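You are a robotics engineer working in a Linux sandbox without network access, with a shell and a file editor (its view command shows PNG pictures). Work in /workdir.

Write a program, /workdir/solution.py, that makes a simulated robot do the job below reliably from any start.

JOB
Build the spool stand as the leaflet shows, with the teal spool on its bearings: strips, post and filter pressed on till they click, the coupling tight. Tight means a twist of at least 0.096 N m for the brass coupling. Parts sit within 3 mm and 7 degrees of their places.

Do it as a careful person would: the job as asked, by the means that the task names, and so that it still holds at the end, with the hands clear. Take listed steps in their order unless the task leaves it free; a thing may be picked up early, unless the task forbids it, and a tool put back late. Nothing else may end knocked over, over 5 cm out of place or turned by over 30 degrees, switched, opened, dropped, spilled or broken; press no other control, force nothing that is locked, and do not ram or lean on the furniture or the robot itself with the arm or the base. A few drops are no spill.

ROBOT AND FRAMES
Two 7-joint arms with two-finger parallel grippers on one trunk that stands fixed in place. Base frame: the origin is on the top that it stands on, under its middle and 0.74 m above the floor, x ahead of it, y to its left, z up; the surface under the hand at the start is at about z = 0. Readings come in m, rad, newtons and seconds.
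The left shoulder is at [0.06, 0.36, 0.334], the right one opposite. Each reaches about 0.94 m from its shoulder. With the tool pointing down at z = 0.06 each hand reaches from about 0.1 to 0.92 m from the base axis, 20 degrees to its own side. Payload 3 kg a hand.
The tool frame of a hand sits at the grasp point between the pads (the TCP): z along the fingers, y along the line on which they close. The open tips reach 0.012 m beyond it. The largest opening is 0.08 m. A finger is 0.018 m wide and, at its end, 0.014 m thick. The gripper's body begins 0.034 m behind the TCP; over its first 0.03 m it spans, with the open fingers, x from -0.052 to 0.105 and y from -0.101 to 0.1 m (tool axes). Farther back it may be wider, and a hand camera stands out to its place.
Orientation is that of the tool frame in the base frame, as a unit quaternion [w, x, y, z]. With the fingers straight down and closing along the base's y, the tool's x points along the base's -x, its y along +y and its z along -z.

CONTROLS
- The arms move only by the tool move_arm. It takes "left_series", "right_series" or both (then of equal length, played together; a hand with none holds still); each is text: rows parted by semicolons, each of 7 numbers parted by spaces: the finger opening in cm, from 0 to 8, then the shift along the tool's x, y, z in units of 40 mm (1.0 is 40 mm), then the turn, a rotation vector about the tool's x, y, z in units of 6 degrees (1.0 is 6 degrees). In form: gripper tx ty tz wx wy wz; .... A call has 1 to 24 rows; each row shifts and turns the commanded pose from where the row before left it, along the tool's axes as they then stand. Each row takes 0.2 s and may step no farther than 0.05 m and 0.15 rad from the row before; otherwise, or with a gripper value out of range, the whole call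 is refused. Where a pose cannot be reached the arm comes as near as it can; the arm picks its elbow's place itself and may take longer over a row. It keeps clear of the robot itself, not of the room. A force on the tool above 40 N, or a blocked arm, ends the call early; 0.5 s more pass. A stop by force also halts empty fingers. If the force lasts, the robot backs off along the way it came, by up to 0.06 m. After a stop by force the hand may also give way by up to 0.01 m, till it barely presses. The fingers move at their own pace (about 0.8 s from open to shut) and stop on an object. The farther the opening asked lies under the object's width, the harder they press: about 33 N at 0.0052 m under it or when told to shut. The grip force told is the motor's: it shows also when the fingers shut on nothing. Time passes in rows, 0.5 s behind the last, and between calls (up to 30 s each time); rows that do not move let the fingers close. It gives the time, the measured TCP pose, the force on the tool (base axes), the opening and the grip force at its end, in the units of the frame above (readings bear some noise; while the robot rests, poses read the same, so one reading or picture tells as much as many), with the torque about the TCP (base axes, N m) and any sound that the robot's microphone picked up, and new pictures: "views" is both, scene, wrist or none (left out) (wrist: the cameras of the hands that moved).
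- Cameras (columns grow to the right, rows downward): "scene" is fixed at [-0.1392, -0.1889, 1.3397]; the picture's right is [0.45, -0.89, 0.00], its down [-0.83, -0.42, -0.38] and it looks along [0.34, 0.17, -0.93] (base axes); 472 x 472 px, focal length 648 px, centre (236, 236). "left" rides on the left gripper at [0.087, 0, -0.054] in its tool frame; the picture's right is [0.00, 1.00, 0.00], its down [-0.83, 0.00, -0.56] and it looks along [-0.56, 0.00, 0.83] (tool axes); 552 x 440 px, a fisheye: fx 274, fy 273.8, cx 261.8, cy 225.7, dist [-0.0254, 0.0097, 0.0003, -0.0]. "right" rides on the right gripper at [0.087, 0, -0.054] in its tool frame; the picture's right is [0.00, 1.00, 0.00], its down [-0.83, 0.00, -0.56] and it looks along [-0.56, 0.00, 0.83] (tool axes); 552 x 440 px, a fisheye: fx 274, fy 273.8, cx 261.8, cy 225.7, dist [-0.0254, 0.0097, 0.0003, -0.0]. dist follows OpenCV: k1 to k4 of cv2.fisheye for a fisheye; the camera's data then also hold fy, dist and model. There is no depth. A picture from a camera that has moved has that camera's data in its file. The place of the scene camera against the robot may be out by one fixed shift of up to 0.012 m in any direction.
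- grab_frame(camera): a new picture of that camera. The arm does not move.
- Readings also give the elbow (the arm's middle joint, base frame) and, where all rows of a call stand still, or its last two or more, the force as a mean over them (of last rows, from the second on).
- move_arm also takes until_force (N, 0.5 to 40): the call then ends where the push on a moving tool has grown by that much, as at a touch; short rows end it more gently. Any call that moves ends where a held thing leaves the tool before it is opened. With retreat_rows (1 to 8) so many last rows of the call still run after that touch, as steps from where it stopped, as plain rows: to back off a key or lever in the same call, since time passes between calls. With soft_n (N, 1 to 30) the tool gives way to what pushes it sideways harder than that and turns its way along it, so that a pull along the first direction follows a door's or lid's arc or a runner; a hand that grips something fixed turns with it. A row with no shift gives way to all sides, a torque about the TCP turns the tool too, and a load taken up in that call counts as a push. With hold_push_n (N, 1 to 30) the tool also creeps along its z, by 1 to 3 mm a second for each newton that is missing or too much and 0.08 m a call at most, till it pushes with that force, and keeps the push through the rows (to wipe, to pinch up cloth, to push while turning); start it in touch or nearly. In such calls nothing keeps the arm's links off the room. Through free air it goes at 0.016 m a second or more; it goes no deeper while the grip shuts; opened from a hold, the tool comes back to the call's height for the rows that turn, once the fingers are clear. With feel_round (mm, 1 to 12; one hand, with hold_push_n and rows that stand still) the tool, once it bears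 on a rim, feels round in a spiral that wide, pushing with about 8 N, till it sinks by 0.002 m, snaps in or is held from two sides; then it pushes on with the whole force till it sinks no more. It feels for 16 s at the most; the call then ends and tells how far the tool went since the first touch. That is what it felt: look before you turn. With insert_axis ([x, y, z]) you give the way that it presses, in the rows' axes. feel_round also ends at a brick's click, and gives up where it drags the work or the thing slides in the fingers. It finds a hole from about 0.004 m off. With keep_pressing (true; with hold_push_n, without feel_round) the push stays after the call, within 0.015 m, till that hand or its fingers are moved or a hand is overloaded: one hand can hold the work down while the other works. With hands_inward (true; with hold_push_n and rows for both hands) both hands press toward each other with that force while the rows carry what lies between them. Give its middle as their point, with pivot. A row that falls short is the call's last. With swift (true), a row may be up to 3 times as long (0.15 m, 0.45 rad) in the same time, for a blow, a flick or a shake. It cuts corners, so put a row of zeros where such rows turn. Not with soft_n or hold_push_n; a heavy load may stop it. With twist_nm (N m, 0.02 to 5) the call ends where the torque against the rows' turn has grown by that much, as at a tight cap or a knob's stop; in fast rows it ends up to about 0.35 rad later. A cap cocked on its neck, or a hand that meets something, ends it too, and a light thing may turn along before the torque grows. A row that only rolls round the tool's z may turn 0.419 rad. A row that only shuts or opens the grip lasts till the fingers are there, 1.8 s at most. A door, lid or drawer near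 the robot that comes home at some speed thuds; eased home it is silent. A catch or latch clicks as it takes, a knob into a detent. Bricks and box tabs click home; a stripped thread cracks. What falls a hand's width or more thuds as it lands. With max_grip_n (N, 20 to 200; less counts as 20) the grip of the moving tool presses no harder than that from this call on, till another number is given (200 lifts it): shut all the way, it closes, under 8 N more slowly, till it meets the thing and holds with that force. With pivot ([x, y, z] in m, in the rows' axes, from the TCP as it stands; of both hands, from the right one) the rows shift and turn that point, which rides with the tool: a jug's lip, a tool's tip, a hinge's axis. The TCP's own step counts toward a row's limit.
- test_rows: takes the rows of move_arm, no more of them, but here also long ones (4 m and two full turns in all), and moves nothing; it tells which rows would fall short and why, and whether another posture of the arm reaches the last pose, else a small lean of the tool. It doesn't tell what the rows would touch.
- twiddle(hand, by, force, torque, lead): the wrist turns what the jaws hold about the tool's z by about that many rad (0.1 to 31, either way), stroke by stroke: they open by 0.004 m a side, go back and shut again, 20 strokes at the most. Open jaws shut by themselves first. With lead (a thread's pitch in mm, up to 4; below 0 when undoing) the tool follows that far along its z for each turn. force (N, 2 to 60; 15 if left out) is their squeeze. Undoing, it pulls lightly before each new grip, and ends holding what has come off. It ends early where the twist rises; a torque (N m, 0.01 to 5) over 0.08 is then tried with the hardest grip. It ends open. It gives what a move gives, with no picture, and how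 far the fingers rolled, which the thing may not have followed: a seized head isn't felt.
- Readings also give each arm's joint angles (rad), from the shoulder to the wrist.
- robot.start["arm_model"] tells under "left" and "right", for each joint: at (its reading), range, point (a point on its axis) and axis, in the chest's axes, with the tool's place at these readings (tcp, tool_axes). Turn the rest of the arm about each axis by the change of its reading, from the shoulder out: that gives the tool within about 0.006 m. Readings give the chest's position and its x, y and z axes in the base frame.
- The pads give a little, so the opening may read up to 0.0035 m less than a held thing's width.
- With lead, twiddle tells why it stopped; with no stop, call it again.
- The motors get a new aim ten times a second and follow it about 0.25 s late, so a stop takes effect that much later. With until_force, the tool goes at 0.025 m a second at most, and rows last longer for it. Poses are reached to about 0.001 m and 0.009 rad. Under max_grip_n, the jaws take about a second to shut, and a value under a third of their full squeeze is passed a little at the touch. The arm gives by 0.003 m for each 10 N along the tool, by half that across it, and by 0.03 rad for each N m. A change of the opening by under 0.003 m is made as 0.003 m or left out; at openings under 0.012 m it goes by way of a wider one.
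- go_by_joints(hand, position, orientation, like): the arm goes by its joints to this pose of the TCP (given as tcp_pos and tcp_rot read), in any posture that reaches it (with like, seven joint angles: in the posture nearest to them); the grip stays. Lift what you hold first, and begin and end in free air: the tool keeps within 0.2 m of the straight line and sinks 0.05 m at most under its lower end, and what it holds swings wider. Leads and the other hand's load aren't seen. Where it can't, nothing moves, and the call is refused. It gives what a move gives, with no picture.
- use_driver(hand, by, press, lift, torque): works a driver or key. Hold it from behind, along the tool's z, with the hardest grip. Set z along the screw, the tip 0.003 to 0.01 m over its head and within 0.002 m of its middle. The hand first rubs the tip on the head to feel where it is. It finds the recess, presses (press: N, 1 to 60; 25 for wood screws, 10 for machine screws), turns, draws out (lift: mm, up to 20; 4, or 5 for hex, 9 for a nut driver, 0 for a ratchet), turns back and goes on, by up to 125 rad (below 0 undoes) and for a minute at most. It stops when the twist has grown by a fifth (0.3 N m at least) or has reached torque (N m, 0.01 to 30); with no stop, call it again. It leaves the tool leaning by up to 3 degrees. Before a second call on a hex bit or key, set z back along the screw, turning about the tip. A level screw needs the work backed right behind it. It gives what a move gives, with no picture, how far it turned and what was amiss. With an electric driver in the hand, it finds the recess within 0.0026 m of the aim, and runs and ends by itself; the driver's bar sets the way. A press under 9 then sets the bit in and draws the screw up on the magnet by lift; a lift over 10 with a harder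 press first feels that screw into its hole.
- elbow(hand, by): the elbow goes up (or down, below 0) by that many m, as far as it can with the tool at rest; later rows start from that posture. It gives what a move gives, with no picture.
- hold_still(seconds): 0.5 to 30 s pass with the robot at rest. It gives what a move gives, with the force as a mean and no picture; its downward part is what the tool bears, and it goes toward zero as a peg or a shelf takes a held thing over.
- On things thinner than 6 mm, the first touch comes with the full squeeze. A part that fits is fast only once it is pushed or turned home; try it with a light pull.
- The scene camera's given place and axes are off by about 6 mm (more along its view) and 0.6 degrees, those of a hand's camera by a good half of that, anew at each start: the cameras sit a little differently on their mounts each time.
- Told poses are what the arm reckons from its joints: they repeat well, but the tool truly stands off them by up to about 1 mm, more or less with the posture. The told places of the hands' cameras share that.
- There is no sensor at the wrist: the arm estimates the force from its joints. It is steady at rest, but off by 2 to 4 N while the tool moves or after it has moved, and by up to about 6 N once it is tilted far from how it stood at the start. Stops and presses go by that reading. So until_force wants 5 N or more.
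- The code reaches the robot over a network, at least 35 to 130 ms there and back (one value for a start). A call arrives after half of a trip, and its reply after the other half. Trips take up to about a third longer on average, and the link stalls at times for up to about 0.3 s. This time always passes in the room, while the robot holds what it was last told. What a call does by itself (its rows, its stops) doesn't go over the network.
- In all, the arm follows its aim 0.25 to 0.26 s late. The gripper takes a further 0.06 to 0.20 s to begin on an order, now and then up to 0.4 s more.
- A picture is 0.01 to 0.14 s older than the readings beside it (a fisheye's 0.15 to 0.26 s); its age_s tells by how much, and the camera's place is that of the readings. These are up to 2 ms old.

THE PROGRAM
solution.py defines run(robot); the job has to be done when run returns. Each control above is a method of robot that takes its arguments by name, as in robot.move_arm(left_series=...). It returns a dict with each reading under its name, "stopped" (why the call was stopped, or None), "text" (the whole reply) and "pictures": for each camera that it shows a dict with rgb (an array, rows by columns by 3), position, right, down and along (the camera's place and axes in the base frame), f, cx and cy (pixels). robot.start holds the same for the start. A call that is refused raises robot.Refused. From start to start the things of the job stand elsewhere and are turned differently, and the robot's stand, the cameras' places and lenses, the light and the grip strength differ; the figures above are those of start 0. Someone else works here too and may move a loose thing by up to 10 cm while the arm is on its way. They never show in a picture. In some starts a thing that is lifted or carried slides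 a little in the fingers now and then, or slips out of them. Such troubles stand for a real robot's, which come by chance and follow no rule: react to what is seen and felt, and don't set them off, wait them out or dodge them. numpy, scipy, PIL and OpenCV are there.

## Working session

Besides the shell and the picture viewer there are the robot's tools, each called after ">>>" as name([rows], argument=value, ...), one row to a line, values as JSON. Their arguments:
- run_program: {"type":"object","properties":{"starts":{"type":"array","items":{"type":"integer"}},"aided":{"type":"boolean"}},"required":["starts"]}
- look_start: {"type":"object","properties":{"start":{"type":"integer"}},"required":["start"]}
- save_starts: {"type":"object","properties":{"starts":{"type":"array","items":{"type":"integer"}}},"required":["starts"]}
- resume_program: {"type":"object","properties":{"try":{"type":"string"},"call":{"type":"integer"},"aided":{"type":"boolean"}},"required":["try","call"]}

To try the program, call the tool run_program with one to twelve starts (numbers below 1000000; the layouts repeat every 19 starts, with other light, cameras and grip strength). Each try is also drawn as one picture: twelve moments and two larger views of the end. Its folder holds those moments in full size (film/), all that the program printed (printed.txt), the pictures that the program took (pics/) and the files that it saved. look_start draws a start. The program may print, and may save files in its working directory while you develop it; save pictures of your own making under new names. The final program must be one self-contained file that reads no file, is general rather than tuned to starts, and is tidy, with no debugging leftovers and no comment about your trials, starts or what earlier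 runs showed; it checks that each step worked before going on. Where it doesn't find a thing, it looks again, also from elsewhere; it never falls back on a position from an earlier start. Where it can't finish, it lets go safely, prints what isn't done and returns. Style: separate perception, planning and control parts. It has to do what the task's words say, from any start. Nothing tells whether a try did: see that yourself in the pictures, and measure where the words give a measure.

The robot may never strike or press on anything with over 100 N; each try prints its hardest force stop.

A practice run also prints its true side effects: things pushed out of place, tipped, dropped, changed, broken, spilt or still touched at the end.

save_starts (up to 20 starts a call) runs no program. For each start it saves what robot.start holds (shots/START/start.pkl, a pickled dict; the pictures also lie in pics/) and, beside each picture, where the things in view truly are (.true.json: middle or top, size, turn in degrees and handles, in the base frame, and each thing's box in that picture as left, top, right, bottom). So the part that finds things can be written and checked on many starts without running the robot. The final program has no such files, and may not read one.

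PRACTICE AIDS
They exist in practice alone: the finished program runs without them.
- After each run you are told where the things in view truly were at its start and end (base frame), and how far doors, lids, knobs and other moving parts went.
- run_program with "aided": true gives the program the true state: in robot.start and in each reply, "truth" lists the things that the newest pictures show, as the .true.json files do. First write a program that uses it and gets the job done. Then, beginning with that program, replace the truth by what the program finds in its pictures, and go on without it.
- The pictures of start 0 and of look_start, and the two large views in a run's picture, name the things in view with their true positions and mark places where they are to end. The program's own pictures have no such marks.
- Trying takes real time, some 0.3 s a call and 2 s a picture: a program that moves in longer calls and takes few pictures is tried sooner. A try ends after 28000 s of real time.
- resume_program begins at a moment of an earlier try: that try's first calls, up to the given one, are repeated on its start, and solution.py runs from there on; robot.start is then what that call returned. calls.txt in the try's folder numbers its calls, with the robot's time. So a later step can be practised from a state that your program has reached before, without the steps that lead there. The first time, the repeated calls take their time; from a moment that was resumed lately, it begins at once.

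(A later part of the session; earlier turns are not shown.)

```bash
cd /workdir; cat dev/src/40_kin.py
```

```text
# ======================================================================================
# Planning: the arms' kinematics, clearances and paths
# ======================================================================================

# Modified Denavit-Hartenberg rows (a, d, alpha) from the shoulder out, and the tool's length.
LINKS = [(0, 0, 0), (0, 0, -np.pi / 2), (0, 0.316, np.pi / 2), (0.0825, 0, np.pi / 2),
         (-0.0825, 0.384, -np.pi / 2), (0, 0, np.pi / 2), (0.088, 0, np.pi / 2)]
TOOL_LENGTH = 0.207
JOINT_ZERO = np.array([0, 0, 0, 0, 0, np.pi, np.pi])

# Balls that cover the right arm's links: (link, x, y, z, radius). The left arm is its mirror image.
LINK_BALLS = np.array([
    (0, 0, -0.07, 0, 0.06), (1, 0, 0, 0.07, 0.06), (1, 0, -0.09, 0.02, 0.06), (1, 0, -0.17, 0, 0.06),
    (2, 0, 0, -0.08, 0.06), (2, 0.04, 0.04, -0.02, 0.06), (2, 0.0825, 0.06, 0, 0.055),
    (3, 0, 0, 0.06, 0.055), (3, -0.05, 0.05, 0.03, 0.06), (3, -0.0825, 0.10, 0, 0.06),
    (4, 0, 0, -0.22, 0.06), (4, 0, 0.05, -0.17, 0.05), (4, 0, 0.08, -0.12, 0.04), (4, 0, 0.085, -0.06, 0.042),
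    (4, 0, 0.08, 0, 0.055), (4, 0, 0.035, 0, 0.05), (5, 0, 0, 0, 0.05), (5, 0.045, 0, 0, 0.05),
    (5, 0.088, 0.045, 0, 0.052), (5, 0.088, -0.01, 0, 0.05), (6, 0, 0, 0.075, 0.047),
    (6, 0.045, 0.02, 0.08, 0.028), (6, 0.045, -0.02, 0.08, 0.028)])
WRIST_BALLS = LINK_BALLS[:, 0] >= 5

# The fixed column under a shoulder, and the room above it that the upper arm needs even when it makes way.
ARM_FOOT = Boxes.spans((-155, 10, -97, 97, 0, 25), (-155, 72, -48, 48, 0, 140), (-130, 48, -72, 72, 0, 140), (-58, 58, -58, 58, 140, 280))
UPPER_ARM = Boxes.spans((-70, 70, -120, 120, 260, 400), (-70, 50, -60, 60, 400, 700))

ARM_MARGIN = 0.015      # the least room between an arm and a thing
ELBOW_ROOM = 0.025      # and between the two arms
LEVERS = np.array([0.6, 0.6, 0.5, 0.5, 0.25, 0.25, 0.12])       # about how far the hand goes for a radian of each joint


class Kinematics:
    """Forward and inverse kinematics of one arm."""

    def __init__(self, side, start):
        model = start["arm_model"][side]
        mirror = np.sign(model["axis"][0][2])
        self.signs = np.array([mirror, 1, mirror, -1, mirror, -1, mirror])
        self.ball_places = LINK_BALLS[:, 1:4] * np.where(LINK_BALLS[:, :1] % 2, (1, 1, mirror), (1, mirror, 1))
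        self.shoulder = np.add(start["chest position"], model["point"][0])
        self.low, self.high = np.array(model["range"]).T
        self.whim, self.taste = 0.0, np.zeros(7)        # a random share of the strain, which makes plans come out differently
        self.shunned = []                               # tool poses at which the task at hand has failed

    @staticmethod
    def link(index, angles):
        a, d, alpha = LINKS[index]
        c, s, ca, sa = np.cos(angles), np.sin(angles), np.cos(alpha), np.sin(alpha)
        out = np.zeros((len(angles), 4, 4))
        out[:, 0, 0], out[:, 0, 1] = c, -s
        out[:, 1, 0], out[:, 1, 1], out[:, 2, 0], out[:, 2, 1] = s * ca, c * ca, s * sa, c * sa
        out[:, 1, 2], out[:, 2, 2], out[:, :, 3] = -sa, ca, (a, -d * sa, d * ca, 1)
        return out

    def frames(self, joints):
        """For each posture, the frames of the seven links and of the tool."""
        angles = np.atleast_2d(joints) * self.signs + JOINT_ZERO
        frame, out = shift(*self.shoulder), []
        for index in range(7):
            frame = frame @ self.link(index, angles[:, index])
            out.append(frame)
        return np.stack(out + [frame @ shift(z=TOOL_LENGTH)], 1)

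    def tool(self, joints):
        return self.frames(joints)[0, 7]

    def keeps_in(self, space, joints):
        """For each posture, whether the TCP lies between the two corners of the space."""
        places = self.frames(joints)[:, 7, :3, 3]
        return ((places > space[0]) & (places < space[1])).all(1)

    def balls(self, frames):
        links = frames[:, LINK_BALLS[:, 0].astype(int)]
        return np.einsum("nbij,bj->nbi", links[..., :3, :3], self.ball_places) + links[..., :3, 3]

    def slack(self, joints):
        """How far the nearest joint is from its limit."""
        return np.minimum(joints - self.low, self.high - joints).min(-1)

    def strain(self, joints):
        """How awkward postures are: joints near their limits, the elbow low or stretched, the wrist twisted."""
        room = np.minimum(joints - self.low, self.high - joints)
        room[..., 3] += 0.15
        return ((np.maximum(0.45 - room, 0) ** 2).sum(-1) * 12 + 0.6 * joints[..., 2] ** 2 + 0.12 * joints[..., 4] ** 2
                + 0.08 * joints[..., 0] ** 2 + 6 * np.maximum(1.0 - joints[..., 3], 0) ** 2 + self.whim * np.sin(joints @ self.taste) ** 2)

    def aversion(self, tool):
        return sum(4 * np.exp(-np.sum(np.divide(apart(tool, other), (0.1, 0.4)) ** 2)) for other in self.shunned)

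    def postures(self, pose, slack=0.06):
        """Postures that reach the pose, over the last joint's range, the easiest first."""
        last = np.arange(self.low[6], self.high[6], 0.04) * self.signs[6] + np.pi
        wrist = pose @ shift(z=-TOOL_LENGTH) @ np.linalg.inv(self.link(6, last))
        back = np.einsum("ni,nij->nj", self.shoulder - wrist[:, :3, 3], wrist[:, :3, :3])
        upper, fore = complex(-LINKS[3][0], -LINKS[2][1]), complex(LINKS[4][0], LINKS[4][1])
        cosine = (abs(upper) ** 2 + abs(fore) ** 2 - (back ** 2).sum(1)) / (2 * abs(upper) * abs(fore))
        elbow = np.angle(upper) - np.angle(fore) + np.arccos(np.clip(cosine, -1, 1))
        span = upper * np.exp(-1j * elbow) - fore
        sine = back[:, 2] / (span.real + 1e-12)
        keep = (np.abs(cosine) < 1) & (np.abs(sine) < 1)
        last, wrist, back, elbow, span, sine = (v[keep] for v in (last, wrist, back, elbow, span, sine))
        found = []
        for roll in (np.arcsin(sine), np.pi - np.arcsin(sine)):
            bend = np.arctan2(span.imag, span.real * np.cos(roll)) - np.arctan2(back[:, 1], back[:, 0])
            outer = self.link(3, elbow) @ self.link(4, roll) @ self.link(5, bend)
            r = wrist[:, :3, :3] @ outer[:, :3, :3].transpose(0, 2, 1)
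            for s in (1, -1):
                found.append(np.stack([np.arctan2(s * r[:, 1, 2], s * r[:, 0, 2]),
                                       s * np.arccos(np.clip(r[:, 2, 2], -1, 1)),
                                       np.arctan2(s * r[:, 2, 1], -s * r[:, 2, 0]), elbow, roll, bend, last], 1))
        middle = (self.low + self.high) / 2
        joints = ((np.concatenate(found) - JOINT_ZERO) * self.signs - middle + np.pi) % (2 * np.pi) - np.pi + middle
        joints = joints[self.slack(joints) > slack]
        return joints[np.argsort(self.strain(joints))]

    def follow(self, joints, poses, agility=0.065):
        """The postures with which the arm follows the poses by the least joint motion; None at a limit or near a singularity."""
        out = []
        for pose in poses:
            for _ in range(6):
                frames = self.frames(joints)[0]
                error = np.r_[pose[:3, 3] - frames[7, :3, 3], rotvec(pose[:3, :3] @ frames[7, :3, :3].T)]
                axes = frames[:7, :3, 2] * self.signs[:, None]
                jacobian = np.vstack([np.cross(axes, frames[7, :3, 3] - frames[:7, :3, 3]).T, axes.T])
                if np.abs(error).max() < 3e-4:
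                    break
                joints = joints + jacobian.T @ np.linalg.solve(jacobian @ jacobian.T + 1e-4 * np.eye(6), error)
            else:
                return None
            if self.slack(joints) < 0.02 or np.linalg.svd(jacobian, compute_uv=False)[-1] < agility:
                return None
            out.append(joints)
        return np.array(out)


class Clearance:
    """Tells how far one arm, with its hand and load, stays from the room, itself and the other arm."""

    def __init__(self, kinematics, opening, things, load=Boxes(), air=AIR):
        """things: the boxes to avoid; load: boxes in the tool frame; air: the space in which paths keep the TCP."""
        self.kinematics, self.things = kinematics, things + (ARM_FOOT + UPPER_ARM).moved(shift(*kinematics.shoulder[:2] * (1, -1)))
        self.hand = PALM.grown(3 * MM) + finger_boxes(opening) + load
        self.foot, self.air = ARM_FOOT.moved(shift(*kinematics.shoulder[:2])), air
        self.feet = (self.foot + self.foot.moved(shift(y=-2 * kinematics.shoulder[1]))).grown(ARM_MARGIN)
        self.far_hand, self.far_balls, self.hands_meet = Boxes(), np.zeros((0, 4)), False

    def beside(self, other, joints, hands_meet=False):
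        """The same, while the other arm stands in those postures."""
        both, frames = copy.copy(self), other.kinematics.frames(joints)
        both.far_hand = sum((other.hand.moved(tool) for tool in frames[:, 7]), Boxes())
        both.far_balls = np.vstack([np.c_[balls, LINK_BALLS[:, 4]] for balls in other.kinematics.balls(frames)])
        both.hands_meet = hands_meet
        return both

    def among(self, things):
        """The same among other things."""
        twin = copy.copy(self)
        twin.things = things
        return twin

    def hand_to_boxes(self, tools, things, far=0.08):
        boxes = tools[:, None] @ self.hand.poses
        n, h, t = np.nonzero(things.distances(boxes[..., :3, 3]) - np.linalg.norm(self.hand.halves, axis=1)[:, None] < far)
        gaps = np.full(len(tools), far)
        if len(n):
            np.minimum.at(gaps, n, box_gaps(boxes[n, h], self.hand.halves[h], things.poses[t], things.halves[t]))
        return gaps

    def hand_to_balls(self, tools, centres, radii):
        local = (centres - tools[:, None, :3, 3]) @ tools[:, :3, :3]
        return (self.hand.distances(local).min(-1) - radii).min(-1)

    def of_hand(self, tools):
        """Clearance of the hand at these tool poses, up to 4 cm."""
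        return self.hand_to_boxes(tools, self.things + self.feet, 0.04)

    def of_arm(self, joints):
        """Clearance of the links in these postures; that of the arm from itself counts fourfold, as it is known well."""
        frames = self.kinematics.frames(joints)
        balls, radii = self.kinematics.balls(frames), LINK_BALLS[:, 4] + ARM_MARGIN
        pairs = np.linalg.norm(balls[:, WRIST_BALLS, None] - balls[:, None, :4], axis=-1)
        return np.min([((self.things.near(balls, 0.15) + TABLE).distances(balls[:, 2:]).min(-1) - radii[2:]).min(-1),
                       (self.foot.distances(balls[:, 12:]).min(-1) - radii[12:]).min(-1),
                       4 * (self.hand_to_balls(frames[:, 7], balls[:, :12], LINK_BALLS[:12, 4]) - 5 * MM),
                       4 * (pairs - LINK_BALLS[WRIST_BALLS, 4, None] - LINK_BALLS[:4, 4]).min((1, 2))], 0)

    def from_other_arm(self, joints):
        """In these postures, the room that is left to the other arm and its hand beyond the least."""
        frames = self.kinematics.frames(joints)
        if not len(self.far_balls):
            return np.full(len(frames), np.inf)
        balls, tools, (centres, radii) = self.kinematics.balls(frames), frames[:, 7], (self.far_balls[:, :3], self.far_balls[:, 3])
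        gaps = [(np.linalg.norm(balls[:, :, None] - centres, axis=-1) - LINK_BALLS[:, 4:] - radii).min((1, 2)) - ELBOW_ROOM,
                (self.far_hand.distances(balls).min(-1) - LINK_BALLS[:, 4]).min(-1) - ARM_MARGIN,
                self.hand_to_balls(tools, centres[None], radii) - ARM_MARGIN]
        return np.min(gaps if self.hands_meet else gaps + [self.hand_to_boxes(tools, self.far_hand) - 0.01], 0)

    def of(self, joints):
        """For each posture, the clearance from the room and that from the other arm."""
        alone = np.minimum(self.of_arm(joints), self.of_hand(self.kinematics.frames(joints)[:, 7]))
        return np.c_[alone, self.from_other_arm(joints)]


def waiting_postures(kinematics, rng):
    """Easy postures with the hand in the air on the arm's own side."""
    postures = []
    for farthest in [(0.62, 0.2, 0.6), (0.5, 0, 0.3)] * 600:
        place = rng.uniform((0.2, -0.3, 0.17), farthest) * (1, np.sign(kinematics.shoulder[1]), 1)
        tool = shift(*place + (0, kinematics.shoulder[1], 0)) @ turn(z=rng.uniform(-2, 2)) @ DOWN @ turn(y=rng.uniform(0, 0.5))
        postures += list(kinematics.postures(tool, 0.3)[:1])
    return np.array(postures)


class Line:
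    """The postures with which an arm runs straight through some tool poses, and how awkward they are."""

    def __init__(self, clearance, postures, cost):
        self.clearance, self.postures, self.cost = clearance, postures, cost
        self.first, self.last = postures[0], postures[-1]

    def last_balls(self):
        return self.clearance.kinematics.balls(self.clearance.kinematics.frames(self.last))[0]


def plan_lines(clearance, poses, near=None, tries=5, variety=0.15):
    """Lines through the poses whose postures differ by that much, the easiest first."""
    def links_gaps(postures):
        return np.minimum(clearance.of_arm(postures), clearance.from_other_arm(postures))

    kinematics = clearance.kinematics
    ends = kinematics.postures(poses[-1])
    if not len(ends) or clearance.of_hand(np.array(poses)).min() < 0 or not len(kinematics.postures(poses[0])):
        return
    way = [poses[0]] + [p for a, b in zip(poses, poses[1:]) for p in between(a, b, 0.015, 0.12)]
    if clearance.of_hand(np.array(way)).min() < 0:
        return
    ends = ends[::1 + len(ends) // 60]
    gaps = links_gaps(ends)
    costs = kinematics.strain(ends) + 40 * np.maximum(0.02 - gaps, 0) + kinematics.aversion(poses[0])
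    if near is not None:
        costs = costs + 0.25 * np.linalg.norm(ends - near, axis=1)
    tried = []
    for index in np.argsort(costs):
        if len(tried) < tries and gaps[index] > 0 and all(np.abs(ends[index] - q).max() > variety for q in tried):
            tried.append(ends[index])
            back = kinematics.follow(ends[index], way[::-1])
            if back is not None and links_gaps(back).min() > 0 and kinematics.slack(back).min() > 0.05:
                cramped = 100 * max(0.02 - clearance.of(back[-1]).min(), 0)
                yield Line(clearance, back[::-1], costs[index] + 0.3 * kinematics.strain(back[-1]) + cramped)


def plan_line(clearance, poses, near=None, tries=5):
    return next(plan_lines(clearance, poses, near, tries), None)


def plan_together(lines, helping):
    """Of lines for one arm and lines for the other, the easiest two that leave each other room: (cost, line, line) or None."""
    def samples(line):
        return line.postures[np.linspace(0, len(line.postures) - 1, 4).astype(int)]

    if not lines or not helping:
        return None
    own, other = (np.array([line.last_balls() for line in group]) for group in (lines, helping))
    gaps = np.linalg.norm(own[:, None, :, None] - other[None, :, None], axis=-1) - LINK_BALLS[:, 4:] - LINK_BALLS[:, 4]
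    gaps = gaps.min((2, 3)) - ELBOW_ROOM
    costs = np.add.outer([line.cost for line in lines], [line.cost for line in helping]) + 40 * np.maximum(0.03 - gaps, 0)
    for a, b in zip(*np.unravel_index(np.argsort(costs, None), costs.shape)):
        far = [helping[b].first, helping[b].last]
        if gaps[a, b] > 0 and lines[a].clearance.beside(helping[b].clearance, far).from_other_arm(samples(lines[a])).min() > 0:
            return costs[a, b], lines[a], helping[b]
    return None


def plan_run(clearance, posture, way, wanted=0.01):
    """The postures along the free part of a straight run from this posture; way is a shift in the base frame."""
    kinematics, run = clearance.kinematics, [posture]
    start = kinematics.tool(posture)
    least = np.minimum(clearance.of(posture) - 1 * MM, wanted)
    for tool in between(start, shift(*way) @ start, 0.02, 1):
        onward = kinematics.follow(run[-1], [tool])
        if onward is None or kinematics.slack(onward[0]) < 0.1 or (clearance.of(onward) < least).any():
            break
        run.append(onward[0])
    return run


def plan_escape(clearance, posture, rng, wanted):
    """This posture and, if it is in close quarters, small steps from it each of which gains room."""
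    def room(postures):
        gaps = np.minimum(clearance.of(postures), wanted)
        return gaps.min(1) + 0.05 * gaps.sum(1)

    way, heading = [posture], 0
    while len(way) < 16 and clearance.of(way[-1]).min() < wanted:
        steps = heading + rng.normal(size=(60, 7)) * 0.005 / LEVERS
        steps = way[-1] + steps * (0.03 / (np.abs(steps) @ LEVERS))[:, None]
        rooms = np.where(clearance.kinematics.slack(steps) > 0.05, room(steps), -np.inf)
        if rooms.max() < room(way[-1]) + 0.2 * MM:
            break
        way.append(steps[np.argmax(rooms)])
        heading = (way[-1] - way[-2]) / 2
    return way


def plan_path(clearance, start, goal, rng, attempts=300, wanted=0.025):
    """Postures between which straight joint moves lead from start to goal, without the start; None if none are found.

    Two trees grow from the ends till they meet. Near an end that is in close quarters, less room is asked for.
    """
    def stride(a, b):
        """The farthest posture on the way from a to b up to which that is free."""
        way = np.linspace(a, b, 2 + int(np.abs(b - a) @ LEVERS / 0.025))
        for first in range(1, len(way), 8):
            steps = way[first:first + 8]
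            needed = np.minimum((end_gaps + 0.04 * (np.abs(steps[:, None] - ends) @ LEVERS)[..., None]).min(1), wanted)
            blocked = (clearance.of(steps) < needed).any(1) | ~kinematics.keeps_in(air, steps)
            if blocked.any():
                return way[first + np.argmax(blocked) - 1]
        return b

    def is_handy(posture):
        return kinematics.keeps_in(air, posture)[0] and kinematics.tool(posture)[2, 2] < 0

    def grow(branches, aim):
        nearest = branches[np.argmin(np.abs([branch[-1] - aim for branch in branches]) @ LEVERS)]
        reached = stride(nearest[-1], aim)
        branches += [nearest + [reached]] * bool((reached != nearest[-1]).any())
        return nearest + [reached]

    def shortened(path):
        out = path[:1]
        while len(path) > 1:
            path = path[next(i for i in range(len(path) - 1, 0, -1) if i == 1 or stride(path[0], path[i]) is path[i]):]
            out.append(path[0])
        return out

    kinematics = clearance.kinematics
    trees, paths = [[plan_escape(clearance, end, rng, wanted + 0.01)] for end in (start, goal)], []
    ends = np.array(trees[0][0] + trees[1][0])
    end_gaps, places = np.minimum(clearance.of(ends), wanted) - 2 * MM, kinematics.frames(ends)[:, 7, :3, 3]
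    air = np.minimum(clearance.air[0], places.min(0) - 0.02), np.maximum(clearance.air[1], places.max(0) + 0.02)
    if stride(start, goal) is goal:
        return [goal]
    for attempt in range(attempts):
        tree, other = trees[attempt % 2], trees[1 - attempt % 2]
        branch = tree[rng.integers(len(tree)) if rng.random() < 0.6 else 0]
        if attempt % 4 < 2:
            heading = unit(rng.normal(size=3) + (0, np.sign(kinematics.shoulder[1]), 0.7))
            run = plan_run(clearance, branch[-1], heading * rng.uniform(0.1, 0.3), wanted)[1:]
            one = branch + list(itertools.takewhile(is_handy, run))
            tree += [one] * (len(one) > len(branch))
        else:
            aim = branch[-1] + rng.random() * (other[0][-1] - branch[-1]) + rng.normal(size=7) * rng.uniform(0.1, 0.6)
            aim = np.clip(aim, kinematics.low + 0.12, kinematics.high - 0.12)
            one = grow(tree, aim) if is_handy(aim) else branch
        two = one[-1] is not branch[-1] and grow(other, one[-1])
        if two and two[-1] is one[-1]:
            paths.append(shortened((one + two[-2::-1])[::-1 if attempt % 2 else 1]))
        if len(paths) == 4 or paths and attempt > 60:
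            break
    return min(paths, key=lambda path: np.linalg.norm(np.diff(path, axis=0) * LEVERS, axis=1).sum() + 0.1 * len(path))[1:] if paths else None


def along(path, spacing=0.12):
    """Postures all along a path."""
    return [q for a, b in zip(path, path[1:]) for q in np.linspace(a, b, 2 + int(np.abs(b - a) @ LEVERS / spacing))[1:]]


CRUISING = 0.19         # the height at which the hands cross the table


class Route:
    """Moves of the two arms, one after the other. Its methods give a route that goes on from this one, or None."""

    def __init__(self, clearances, joints, waiting_postures, rng):
        """clearances: of each arm as if the other were not there; joints: the postures in which they stand."""
        self.clearances, self.joints, self.waiting_postures, self.rng = clearances, joints, waiting_postures, rng
        self.moves = []         # (side, postures, whether the tool goes straight to the last of them)

    def tool(self, side):
        return self.clearances[side].kinematics.tool(self.joints[side])

    def clearance(self, side, postures=None):
        """The clearance of an arm with the other where the route leaves it, or else in these postures."""
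        other = OTHER[side]
        return self.clearances[side].beside(self.clearances[other], self.joints[other] if postures is None else postures)

    def through(self, side, postures, straight=False):
        longer = copy.copy(self)
        longer.joints, longer.moves = {**self.joints, side: postures[-1]}, [*self.moves, (side, postures, straight)]
        return longer

    def risen(self, side):
        """Lifts a hand that is low straight up, as far as that is free."""
        height = self.tool(side)[2, 3]
        run = plan_run(self.clearance(side), self.joints[side], (0, 0, CRUISING - height))[1:] if height < CRUISING - 0.03 else []
        return self.through(side, run, True) if run else self

    def retired(self, side, suits):
        """Takes an arm to an easy waiting posture that suits."""
        route = self.risen(side)
        clearance, joints, options = route.clearance(side), route.joints[side], self.waiting_postures[side]
        options = options[clearance.kinematics.keeps_in(clearance.air, options)]
        options = options[np.argsort(clearance.kinematics.strain(options) + np.linalg.norm(options - joints, axis=1))]
        for posture in itertools.islice((option for option in options if suits(option) and clearance.of(option).min() > 0.03), 5):
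            path = plan_path(clearance, joints, posture, self.rng, 120)
            if path:
                return route.through(side, path)
        return None

    def out_of_the_way(self, side, postures, wanted):
        """Takes this arm away from where the other one is going to be in these postures."""
        later, other = self.clearance(side, postures), self.clearances[OTHER[side]].kinematics
        crossed = (other.frames(postures)[:, 7, 1, 3] - self.tool(side)[1, 3]) * other.shoulder[1] < 0
        if later.from_other_arm(self.joints[side])[0] > wanted and not crossed.any():
            return self
        return self.retired(side, lambda posture: later.from_other_arm(posture)[0] > wanted)

    def cleared_for(self, side, goal, then):
        """Has the other arm make way for this one to go to the goal and on; if they hem each other in, this one gives way first."""
        route, other = self, OTHER[side]
        for wanted in (0.05, 0.03, 0.012):
            path = plan_path(self.clearances[side], route.joints[side], goal, self.rng)
            cleared = path and route.out_of_the_way(other, [*along([route.joints[side], *path]), *then], wanted)
            if cleared or not path:
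                return cleared
            route = route.out_of_the_way(side, [route.joints[other]], 0.065) or route
        return None

    def to(self, side, posture, run_in=None, then=(), make_way=True):
        """Brings an arm to a posture, with room to go on through the postures that follow.

        The last stretch is straight: it comes from that shift away, or else from above.
        """
        goal = self.clearances[side].kinematics.tool(posture)
        run_in = (0, 0, max(CRUISING - goal[2, 3], 0)) if run_in is None else run_in
        route = self.risen(side) if np.linalg.norm((goal - self.tool(side))[:2, 3]) > 0.13 else self
        if make_way:
            route = route.cleared_for(side, plan_run(self.clearances[side], posture, run_in)[-1], [posture, *then[::-2]])
        clearance = route and route.clearance(side)
        if not route or clearance.from_other_arm(posture)[0] < -8 * MM:
            return None
        *run, before = plan_run(clearance, posture, run_in)
        for wanted in (0.025, 0.012):
            path = plan_path(clearance, route.joints[side], before, self.rng, wanted=wanted)
            if path:
                return route.through(side, path).through(side, run[::-1], True) if run else route.through(side, path)
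        return None

    def gathered(self, *goals):
        """Brings both arms to postures near each other, if it can be done in the order given; a goal is (side, posture, run_in)."""
        for first, second in itertools.permutations(goals):
            route = self.to(*first)
            route = route and route.to(*second, make_way=False)
            if route:
                return route
        return None
```

```bash
cd /workdir; cat dev/src/50_plans.py
```

```text
# ======================================================================================
# Planning: picking up, handing over and fitting
# ======================================================================================

PICK_HEIGHT = 0.065
HANDOVER_RUN = 0.055
PINCH_RUN = 0.045
PINCH_OPENING = 0.041


class Pick:
    """A way to come down on a part: the grasp is meant for the part turned by the symmetry."""

    def __init__(self, side, grasp, symmetry, line):
        self.side, self.grasp, self.symmetry, self.line, self.cost = side, grasp, symmetry, line, line.cost + grasp.risk


class Fitting:
    """A way to bring a part to its seat, turned by the spin; where the other hand helps, with its line and its (frame, pinch)."""

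    def __init__(self, cost, side, hold, spin, line, helping=None, pinch=None):
        self.cost, self.side, self.hold, self.spin, self.line = cost, side, hold, spin, line
        self.helping, self.pinch = helping, pinch


def cheapest(plans):
    return min((plan for plan in plans if plan), key=lambda plan: plan.cost, default=None)


def plan_pick(cell, kinematics, side, part, grasp, pose=None):
    """The easiest way to come down on the part, where it is or at that pose, with this grasp; or None."""
    clearance = Clearance(kinematics[side], grasp.opening, cell.obstacles([part]))
    plans = []
    for symmetry in HANDLING[part.name].symmetries:
        tool = (part.pose() if pose is None else pose) @ symmetry @ grasp.pose
        line = (tool @ turn(y=-grasp.tilt * DEG))[2, 2] < -0.88 and plan_line(clearance, [shift(z=PICK_HEIGHT) @ tool, tool])
        plans.append(line and Pick(side, grasp, symmetry, line))
    return cheapest(plans)


def all_picks(cell, kinematics, part, pose=None):
    handling = HANDLING[part.name]
    grasps = handling.holds + handling.picks + handling.spares
    return filter(None, (plan_pick(cell, kinematics, side, part, grasp, pose) for grasp in grasps for side in SIDES))


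def helping_lines(cell, kinematics, side, places):
    """The lines on which this hand can come to pinch frames at these ends, each with its frame and its grasp."""
    lines = {}
    for frame, end in places:
        for pinch in pinches(end):
            tool = frame.pose() @ pinch.pose
            clearance = Clearance(kinematics[side], pinch.opening, cell.obstacles(cell.rails()))
            for line in plan_lines(clearance, [tool @ shift(z=-PINCH_RUN), tool], tries=4, variety=0.4):
                lines[line] = frame, pinch
    return lines


def fitting_ways(seat, hold, in_part):
    """The tool poses with which a part can be fitted, for each symmetry that leaves the hand above it."""
    if seat.name == "strip":
        held = [seat.at(offset) @ pitched(hold) @ in_part for offset in seat.way]
        yield pitched(hold), held + [seat.carrier.pose() @ over_strip(hold, height, 16) for height in (27, -3)]
        return
    for symmetry in HANDLING[seat.name].symmetries:
        tools = [seat.at(offset) @ symmetry @ in_part for offset in seat.way]
        if (seat.at() @ symmetry @ hold.pose)[2, 2] < -0.75:
            yield symmetry, tools + [tools[-1] @ turn(z=STROKE)] * (seat.name == "coupling")


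def plan_fittings(cell, kinematics, seat, side, holds, part=None):
    """For each of the holds, the easiest way for this hand to fit a part. If the part is given, it is already in the hand."""
    fittings, helpers = [], {}
    for hold in holds:
        ways = fitting_ways(seat, hold, inverse(part.place.pose) if part else hold.pose)
        if seat.name == "strip":
            clearance = Clearance(kinematics[side], PINCH_OPENING, cell.obstacles(cell.rails()))
            places = ((seat.carrier, -strip_end(hold)),)
        else:
            clearance = Clearance(kinematics[side], hold.opening, cell.obstacles([cell.fitted.get(seat.step)]))
            places = tuple((cell.fitted["frame", s], -s) for s in (1, -1) if seat.name == "coupling")
        if not places:
            lines = [(symmetry, plan_line(clearance, tools), 2 * (1 + tools[0][2, 2])) for symmetry, tools in ways]
            fittings.append(cheapest(line and Fitting(line.cost + slant, side, hold, symmetry, line) for symmetry, line, slant in lines))
            continue
        lines = {line: symmetry for symmetry, tools in ways for line in plan_lines(clearance, tools, tries=4, variety=0.4)}
        if lines and places not in helpers:
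            helpers[places] = helping_lines(cell, kinematics, OTHER[side], places)
        both = lines and plan_together(list(lines), list(helpers[places]))
        if both:
            cost, line, helping = both
            fittings.append(Fitting(cost, side, hold, lines[line], line, helping, helpers[places][helping]))
    return sorted((fitting for fitting in fittings if fitting), key=lambda fitting: fitting.cost)


def all_fittings(cell, kinematics, seat):
    return [fitting for side in SIDES for fitting in plan_fittings(cell, kinematics, seat, side, HANDLING[seat.name].holds)]


def tightness(room):
    return 40 * max(0.025 - room, 0)


def plan_transfers(cell, kinematics, part, fittings, pose=None):
    """The ways to pick the part up for one of the fittings, as (cost, pick, fitting), the best first."""
    picks, plans = {}, []
    for fitting in fittings:
        ways = [(fitting.side, fitting.hold, 0.025)]
        ways += [(OTHER[fitting.side], grasp, room_between(grasp, fitting.hold)) for grasp in HANDLING[part.name].picks]
        for side, grasp, room in ways:
            if room and (side, grasp) not in picks:
                picks[side, grasp] = plan_pick(cell, kinematics, side, part, grasp, pose)
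            if room and picks[side, grasp]:
                plans.append((picks[side, grasp].cost + fitting.cost + tightness(room), picks[side, grasp], fitting))
    return sorted(plans, key=lambda plan: plan[0])


def plan_handover(cell, route, part, hold, wanted=12):
    """The route on to where the other hand is about to take a held part with that hold: low, and over bare table if possible."""
    giver, taker, clearances, rng = part.carrier, OTHER[part.carrier], route.clearances, route.rng
    air, things, found = clearances[giver].air, cell.obstacles(table=Boxes()), []
    middle = np.clip((0.35, 0.02, 0.2), air[0] + 0.08, air[1] - 0.08)
    for attempt in range(6000):
        place = middle + rng.normal(size=3) * (0.06, 0.09, 0.03) * (1 + attempt / 2000)
        pose = pose_of(Rotation.random(rng=rng).as_matrix(), place) @ shift(*-part.shape.middle)
        tools = {giver: pose @ inverse(part.place.pose), taker: pose @ hold.pose}
        if max(tool[2, 2] for tool in tools.values()) > attempt / 12000 - 0.3 or tools["left"][1, 2] > tools["right"][1, 2]:
            continue
        if (place != np.clip(place, *air)).any() or not all(len(clearances[s].kinematics.postures(tools[s], 0.3)) for s in SIDES):
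            continue
        away = {side: tool @ shift(z=-HANDOVER_RUN) for side, tool in tools.items()}
        giving = plan_line(clearances[giver], [away[giver], tools[giver]], tries=2)
        taking = giving and plan_line(clearances[taker].beside(clearances[giver], giving.last, True), [away[taker], tools[taker]], tries=2)
        if taking:
            cluttered = max(0.08 - things.distances(place[None] * (1, 1, 0)).min(), 0)
            cost = giving.cost + taking.cost + 5 * place[2] + 10 * cluttered + 2 * apart(route.tool(giver), tools[giver])[0]
            found.append((cost, (giver, giving.last, (0, 0, 0)), (taker, taking.first, -0.08 * tools[taker][:3, 2])))
        if len(found) >= wanted:
            break
    return first_of(route.gathered(*goals) for _, *goals in sorted(found, key=lambda plan: plan[0])[:4])


def viewpoints(target, distances, slants):
    """Tool poses whose camera has the target well in sight, from these distances and angles off the vertical."""
    for yaw, distance, slant, low in itertools.product(np.arange(18) * 20 * DEG, distances, slants, (-15, 0, 15)):
        tilt = 34 + low - slant
        tool = turn(z=yaw) @ DOWN @ turn(y=tilt * DEG)
        if -28 <= tilt <= 40:
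            yield shift(*target - apply(tool @ LENS @ turn(x=-low * DEG), (0, 0, distance))) @ tool


def plan_looks(clearance, tools, penalty, near):
    """Postures for those of the tool poses that can be reached, the easiest and least penalised first."""
    tools = np.array(list(tools))
    options = []
    for tool in tools[clearance.of_hand(tools) > 10 * MM]:
        postures = clearance.kinematics.postures(tool, 0.15)[:40:4]
        if len(postures):
            costs = penalty(tool) + clearance.kinematics.strain(postures) + 0.3 * np.linalg.norm(postures - near, axis=1)
            options.append((costs.min(), postures[np.argsort(costs)]))
    for _, postures in sorted(options, key=lambda option: option[0]):
        yield from postures[(clearance.of(postures) > (0.01, 0.025)).all(1)][:1]


def plan_watch(cell, route, fitting, seat):
    """The route on to where one hand is about to fit a part while the other sees the seat from another side."""
    def penalty(view):
        eye = (view @ LENS)[:3, 3]
        return 3 * abs(unit(eye - target) @ own) + 12 * np.linalg.norm(eye - target) + 5 * blinds.hide(eye, points).mean()

    line, shape, other = fitting.line, KINDS[seat.name].shape, OTHER[fitting.side]
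    target, points = apply(seat.at(), shape.middle), apply(seat.at(), shape.points[::max(1, len(shape.points) // 12)])
    tool = line.clearance.kinematics.tool(line.last)
    own = unit((tool @ LENS)[:3, 3] - target)
    blinds = sum((part.boxes() for part in cell.standing()), (PALM + WRIST).moved(tool))
    clearance = route.clearance(other, [line.first, *line.postures[::-3]])
    postures = plan_looks(clearance, viewpoints(target, (0.15, 0.19, 0.23, 0.28, 0.34, 0.4), (45, 55, 65)), penalty, route.joints[other])
    return first_of(route.gathered((fitting.side, line.first), (other, posture)) for posture in itertools.islice(postures, 0, 6, 3))


def plan_help(route, fitting):
    """The route on to where the helping hand is about to pinch its frame."""
    side, first = OTHER[fitting.side], fitting.helping.first
    return route.to(side, first, -0.04 * route.clearances[side].kinematics.tool(first)[:3, 2], make_way=False)


def plan_standby(route, fitting):
    """The route on to where one hand is about to fit a part and the other stands by, with a free way on to help."""
    line, other = fitting.line, OTHER[fitting.side]
    for above in (0.06, 0.06, 0.02, 0, 0):
        clearance = route.clearance(other, plan_run(route.clearances[fitting.side], line.first, (0, 0, above)) + list(line.postures[::3]))
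        posture = plan_escape(clearance, fitting.helping.first, route.rng, 0.035)[-1]
        gathered = clearance.of(posture).min() > 0 and route.gathered((fitting.side, line.first), (other, posture, (0, 0, 0)))
        if gathered and plan_help(gathered.through(fitting.side, line.postures[:len(line.postures) // 2]), fitting):
            return gathered
    return None


# ======================================================================================
# Planning: moving things on the table
# ======================================================================================

WORKPLACE = np.array([0.32, 0.08])      # where both arms work best
AT_EASE = 2.5                           # the cost up to which a fitting is easy
NUDGE_OPENING = 0.005
AWKWARD = 6.0                           # the cost from which a part is better laid elsewhere first


def free_places(cell, part, attitude, keep_off=Boxes(), middle=WORKPLACE):
    """Poses in which the part would lie in this attitude on a free piece of table, those near the middle first."""
    things, rest = cell.obstacles([part], Boxes()) + keep_off, part.kind.resting(attitude)
    spots = np.array(list(itertools.product(np.arange(0.2, 0.52, 0.03), np.arange(-0.18, cell.left_edge - 0.1, 0.03))))
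    for spot in spots[np.argsort(np.linalg.norm(spots - middle, axis=1))]:
        for spin in spins(8):
            pose = shift(*spot) @ spin @ rest
            if part.shape.boxes.moved(pose).gaps(things).min() > 0.025:
                yield pose


def plan_put_down(cell, kinematics, side, part, grasp, pose):
    tool = pose @ grasp.pose
    return plan_line(Clearance(kinematics[side], grasp.opening, cell.obstacles([part])), [shift(z=PICK_HEIGHT) @ tool, tool])


def swept(shape, start, goal):
    return sum((shape.boxes.moved(pose) for pose in between(start, goal, 0.015, 0.12)), Boxes())


def plan_slide(kinematics, things, part, goal, riders=()):
    """The easiest pick whose line goes on to slide the part, with those that ride on it, over the table to the goal; or None.

    A grasp that grips the part is preferred to one that only presses on it.
    """
    handling, plans = HANDLING[part.name], []
    for grasp, side, symmetry in itertools.product(handling.slides, SIDES, handling.symmetries):
        start, end = part.pose() @ symmetry @ grasp.pose, goal @ symmetry @ grasp.pose
        clearance = Clearance(kinematics[side], grasp.opening, things)
        wanted = grasp.width or not any(plan.grasp.width for plan in plans)
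        free = wanted and all(clearance.among(rider.boxes()).of_hand(start[None]) > 0 for rider in riders)
        line = free and plan_line(clearance, [shift(z=PICK_HEIGHT) @ start, start, end])
        plans += [Pick(side, grasp, symmetry, line)] if line else []
    return cheapest(plans)


def plan_shifting(cell, kinematics, part, cost_at, keep_off=Boxes(), wanted=5):
    """A way to bring the part elsewhere, to a pose whose cost_at is low: (cost, pick, pose), or None."""
    handling, start = HANDLING[part.name], part.pose()
    picks = sorted(all_picks(cell, kinematics, part), key=lambda pick: pick.cost)[:8]
    things, plans = cell.obstacles([part], Boxes()), []

    def lift_to(pose):
        for pick in picks:
            line = plan_put_down(cell, kinematics, pick.side, part, pick.grasp.settled, pose @ pick.symmetry)
            if line:
                return pick.cost + line.cost, pick
        return None

    def slide_to(pose):
        pick = plan_slide(kinematics, things + TABLE, part, pose)
        return pick and (pick.cost + 10 * apart(start, pose)[0], pick)

    for pose in itertools.islice(free_places(cell, part, pose_of(start[:3, :3]), keep_off, WORKPLACE if picks else start[:2, 3]), 400):
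        if picks or handling.slides and apart(start, pose)[1] < 1.6 and swept(part.shape, start, pose).gaps(things).min() > 3 * MM:
            cost = cost_at(pose)
            way = np.isfinite(cost) and (lift_to if picks else slide_to)(pose)
            plans += [(cost + way[0], way[1], pose)] if way else []
        if len(plans) >= wanted:
            break
    return min(plans, key=lambda plan: plan[0], default=None)


def ways_out(part, things):
    """Shifts that take a part clear of the things without driving it into them, the best first."""
    boxes, middle, ways = part.boxes(), part.middle(), []
    flat = part.shape.boxes.moved(shift(*middle[:2]) @ part.kind.resting(pose_of(part.pose()[:3, :3])))
    for spin, length in itertools.product(spins(16), (0.03, 0.05, 0.08)):
        way = length * spin[:3, 0]
        gaps = [boxes.moved(shift(*share * way)).gaps(things).min() for share in np.linspace(0, 1, 7)]
        if min(gaps) > min(gaps[0], 0) - 2 * MM:
            room = min(flat.moved(shift(*way)).gaps(things).min(), 0.035)
            ways.append((length - 4 * room + 2 * max(np.linalg.norm((middle + way)[:2] - WORKPLACE), 0.15), way))
    return [way for _, way in sorted(ways, key=lambda one: one[0])]


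def plan_nudge(cell, kinematics, part):
    """How to draw a part to a freer place with the finger tips on top of it: (side, line, touching pose, shift), or None."""
    things, core = cell.obstacles([part], Boxes()), part.shape.core
    above = apply(part.pose(), core) + 0.1 * Z
    top = above - 0.1 * Z * part.shape.hits(apply(inverse(part.pose()), above), core[None]).min()
    clearances = {side: Clearance(kinematics[side], NUDGE_OPENING, things + TABLE) for side in SIDES}
    tools = [(abs(tilt) / 30, shift(*top) @ spin @ DOWN @ turn(y=tilt * DEG) @ shift(9 * MM * np.sign(tilt), 0, -TIP))
             for spin in spins(24) for tilt in (0, -20, -30, -38, 25, 50)]
    touches = [(slant + line.cost, side, tool) for slant, tool in tools for side in SIDES
               for line in [plan_line(clearances[side], [shift(z=PICK_HEIGHT) @ tool, tool], tries=2)] if line]
    for way in ways_out(part, things + clearances["left"].feet.grown(0.03)):
        for _, side, tool in sorted(touches, key=lambda touch: touch[0])[:12]:
            line = plan_line(clearances[side], [shift(z=PICK_HEIGHT) @ tool, tool, shift(*way) @ tool])
            if line:
                return side, line, tool, way
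    return None


def plan_clearing(cell, kinematics, seat):
    """If loose parts keep the hands from the seat, a way to shift one of them: (part, pick, pose), or None."""
    loose = cell.movables()
    fitting = cheapest(all_fittings(cell.with_parts([part for part in cell.parts if part not in loose]), kinematics, seat))
    for part in loose if fitting else ():
        def cost_at(pose):
            boxes, lines = part.shape.boxes.moved(pose).grown(5 * MM), filter(None, (fitting.line, fitting.helping))
            return np.inf if any(line.clearance.among(boxes).of(line.postures).min() < 0 for line in lines) else 0

        shifting = cost_at(part.pose()) and plan_shifting(cell, kinematics, part, cost_at)
        if shifting:
            return part, *shifting[1:]
    return None


def plan_drag(cell, kinematics, wanted=8):
    """If the base is badly placed for the work, where to drag it: (pick, pose, the parts in the way), or None."""
    def unease(pose):
        return sum(max(cost - AT_EASE, 0) + 0.2 * cost for cost in rehearse(cell, kinematics, pose))

    @functools.cache
    def in_the_way(index):
        """The loose parts that the base meets on its way to that goal; None if it meets anything else."""
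        if BASE.boxes.moved(goals[index]).gaps(fixed).min() < 0.015:
            return None
        way = swept(BASE, start, goals[index])
        return [part for part in loose if way.gaps(part.boxes()).min() < 5 * MM] if way.gaps(fixed).min() > 3 * MM else None

    base, start, loose, riders = cell.base, cell.base.pose(), cell.movables(), list(cell.fitted.values())
    fixed = cell.obstacles([base, *loose, *riders], Boxes())
    grid = itertools.product(np.arange(0.26, 0.47, 0.02), np.arange(-0.04, max(start[1, 3] + 0.05, 0.2), 0.02), np.arange(-90, 91, 15))
    goals = [shift(x, y) @ turn(z=yaw * DEG + yaw_of(start)) for x, y, yaw in grid]
    efforts = np.array([np.dot(apart(start, goal), (3, 0.3)) for goal in goals])
    order = np.argsort(efforts + [8 * np.linalg.norm(goal[:2, 3] - WORKPLACE) for goal in goals])
    best, plan, tried = unease(start), None, []
    for allowed in (0, 1, 2, 3):
        for index in order:
            if best < AT_EASE + 1.5 * allowed or len(tried) >= wanted * (allowed + 1):
                break
            goal, parts = goals[index], in_the_way(index)
            if parts is None or len(parts) != allowed or any(np.dot(apart(goal, other), (1, 0.07)) < 0.03 for other in tried):
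                continue
            pick = plan_slide(kinematics, cell.obstacles([base, *parts, *riders]), base, goal, riders)
            if pick:
                tried.append(goal)
                cost = unease(goal) + efforts[index] + 0.2 * pick.cost + 1.5 * allowed + (not pick.grasp.width)
                if cost < best:
                    best, plan = cost, (pick, goal, parts)
    return plan


def stages(cell, base_pose):
    """For each step that is still to do, the stand as it will be by then with the base at that pose, and the step's seat."""
    model = cell.with_parts([Part(KINDS["base"], base_pose)] + cell.lying("spool"))
    for step in STEPS:
        seat = seat_of(model, step)
        if step not in cell.done:
            yield model, seat
        model = model.with_parts(model.parts + [Part(KINDS[seat.name], UPRIGHT)])
        model.seat(model.parts[-1], seat)


def rehearse(cell, kinematics, base_pose):
    """For the steps that are still to do, what the easiest fitting would cost with the base at that pose."""
    for model, seat in stages(cell, base_pose):
        yield min((fitting.cost for fitting in all_fittings(model, kinematics, seat)), default=50)
```

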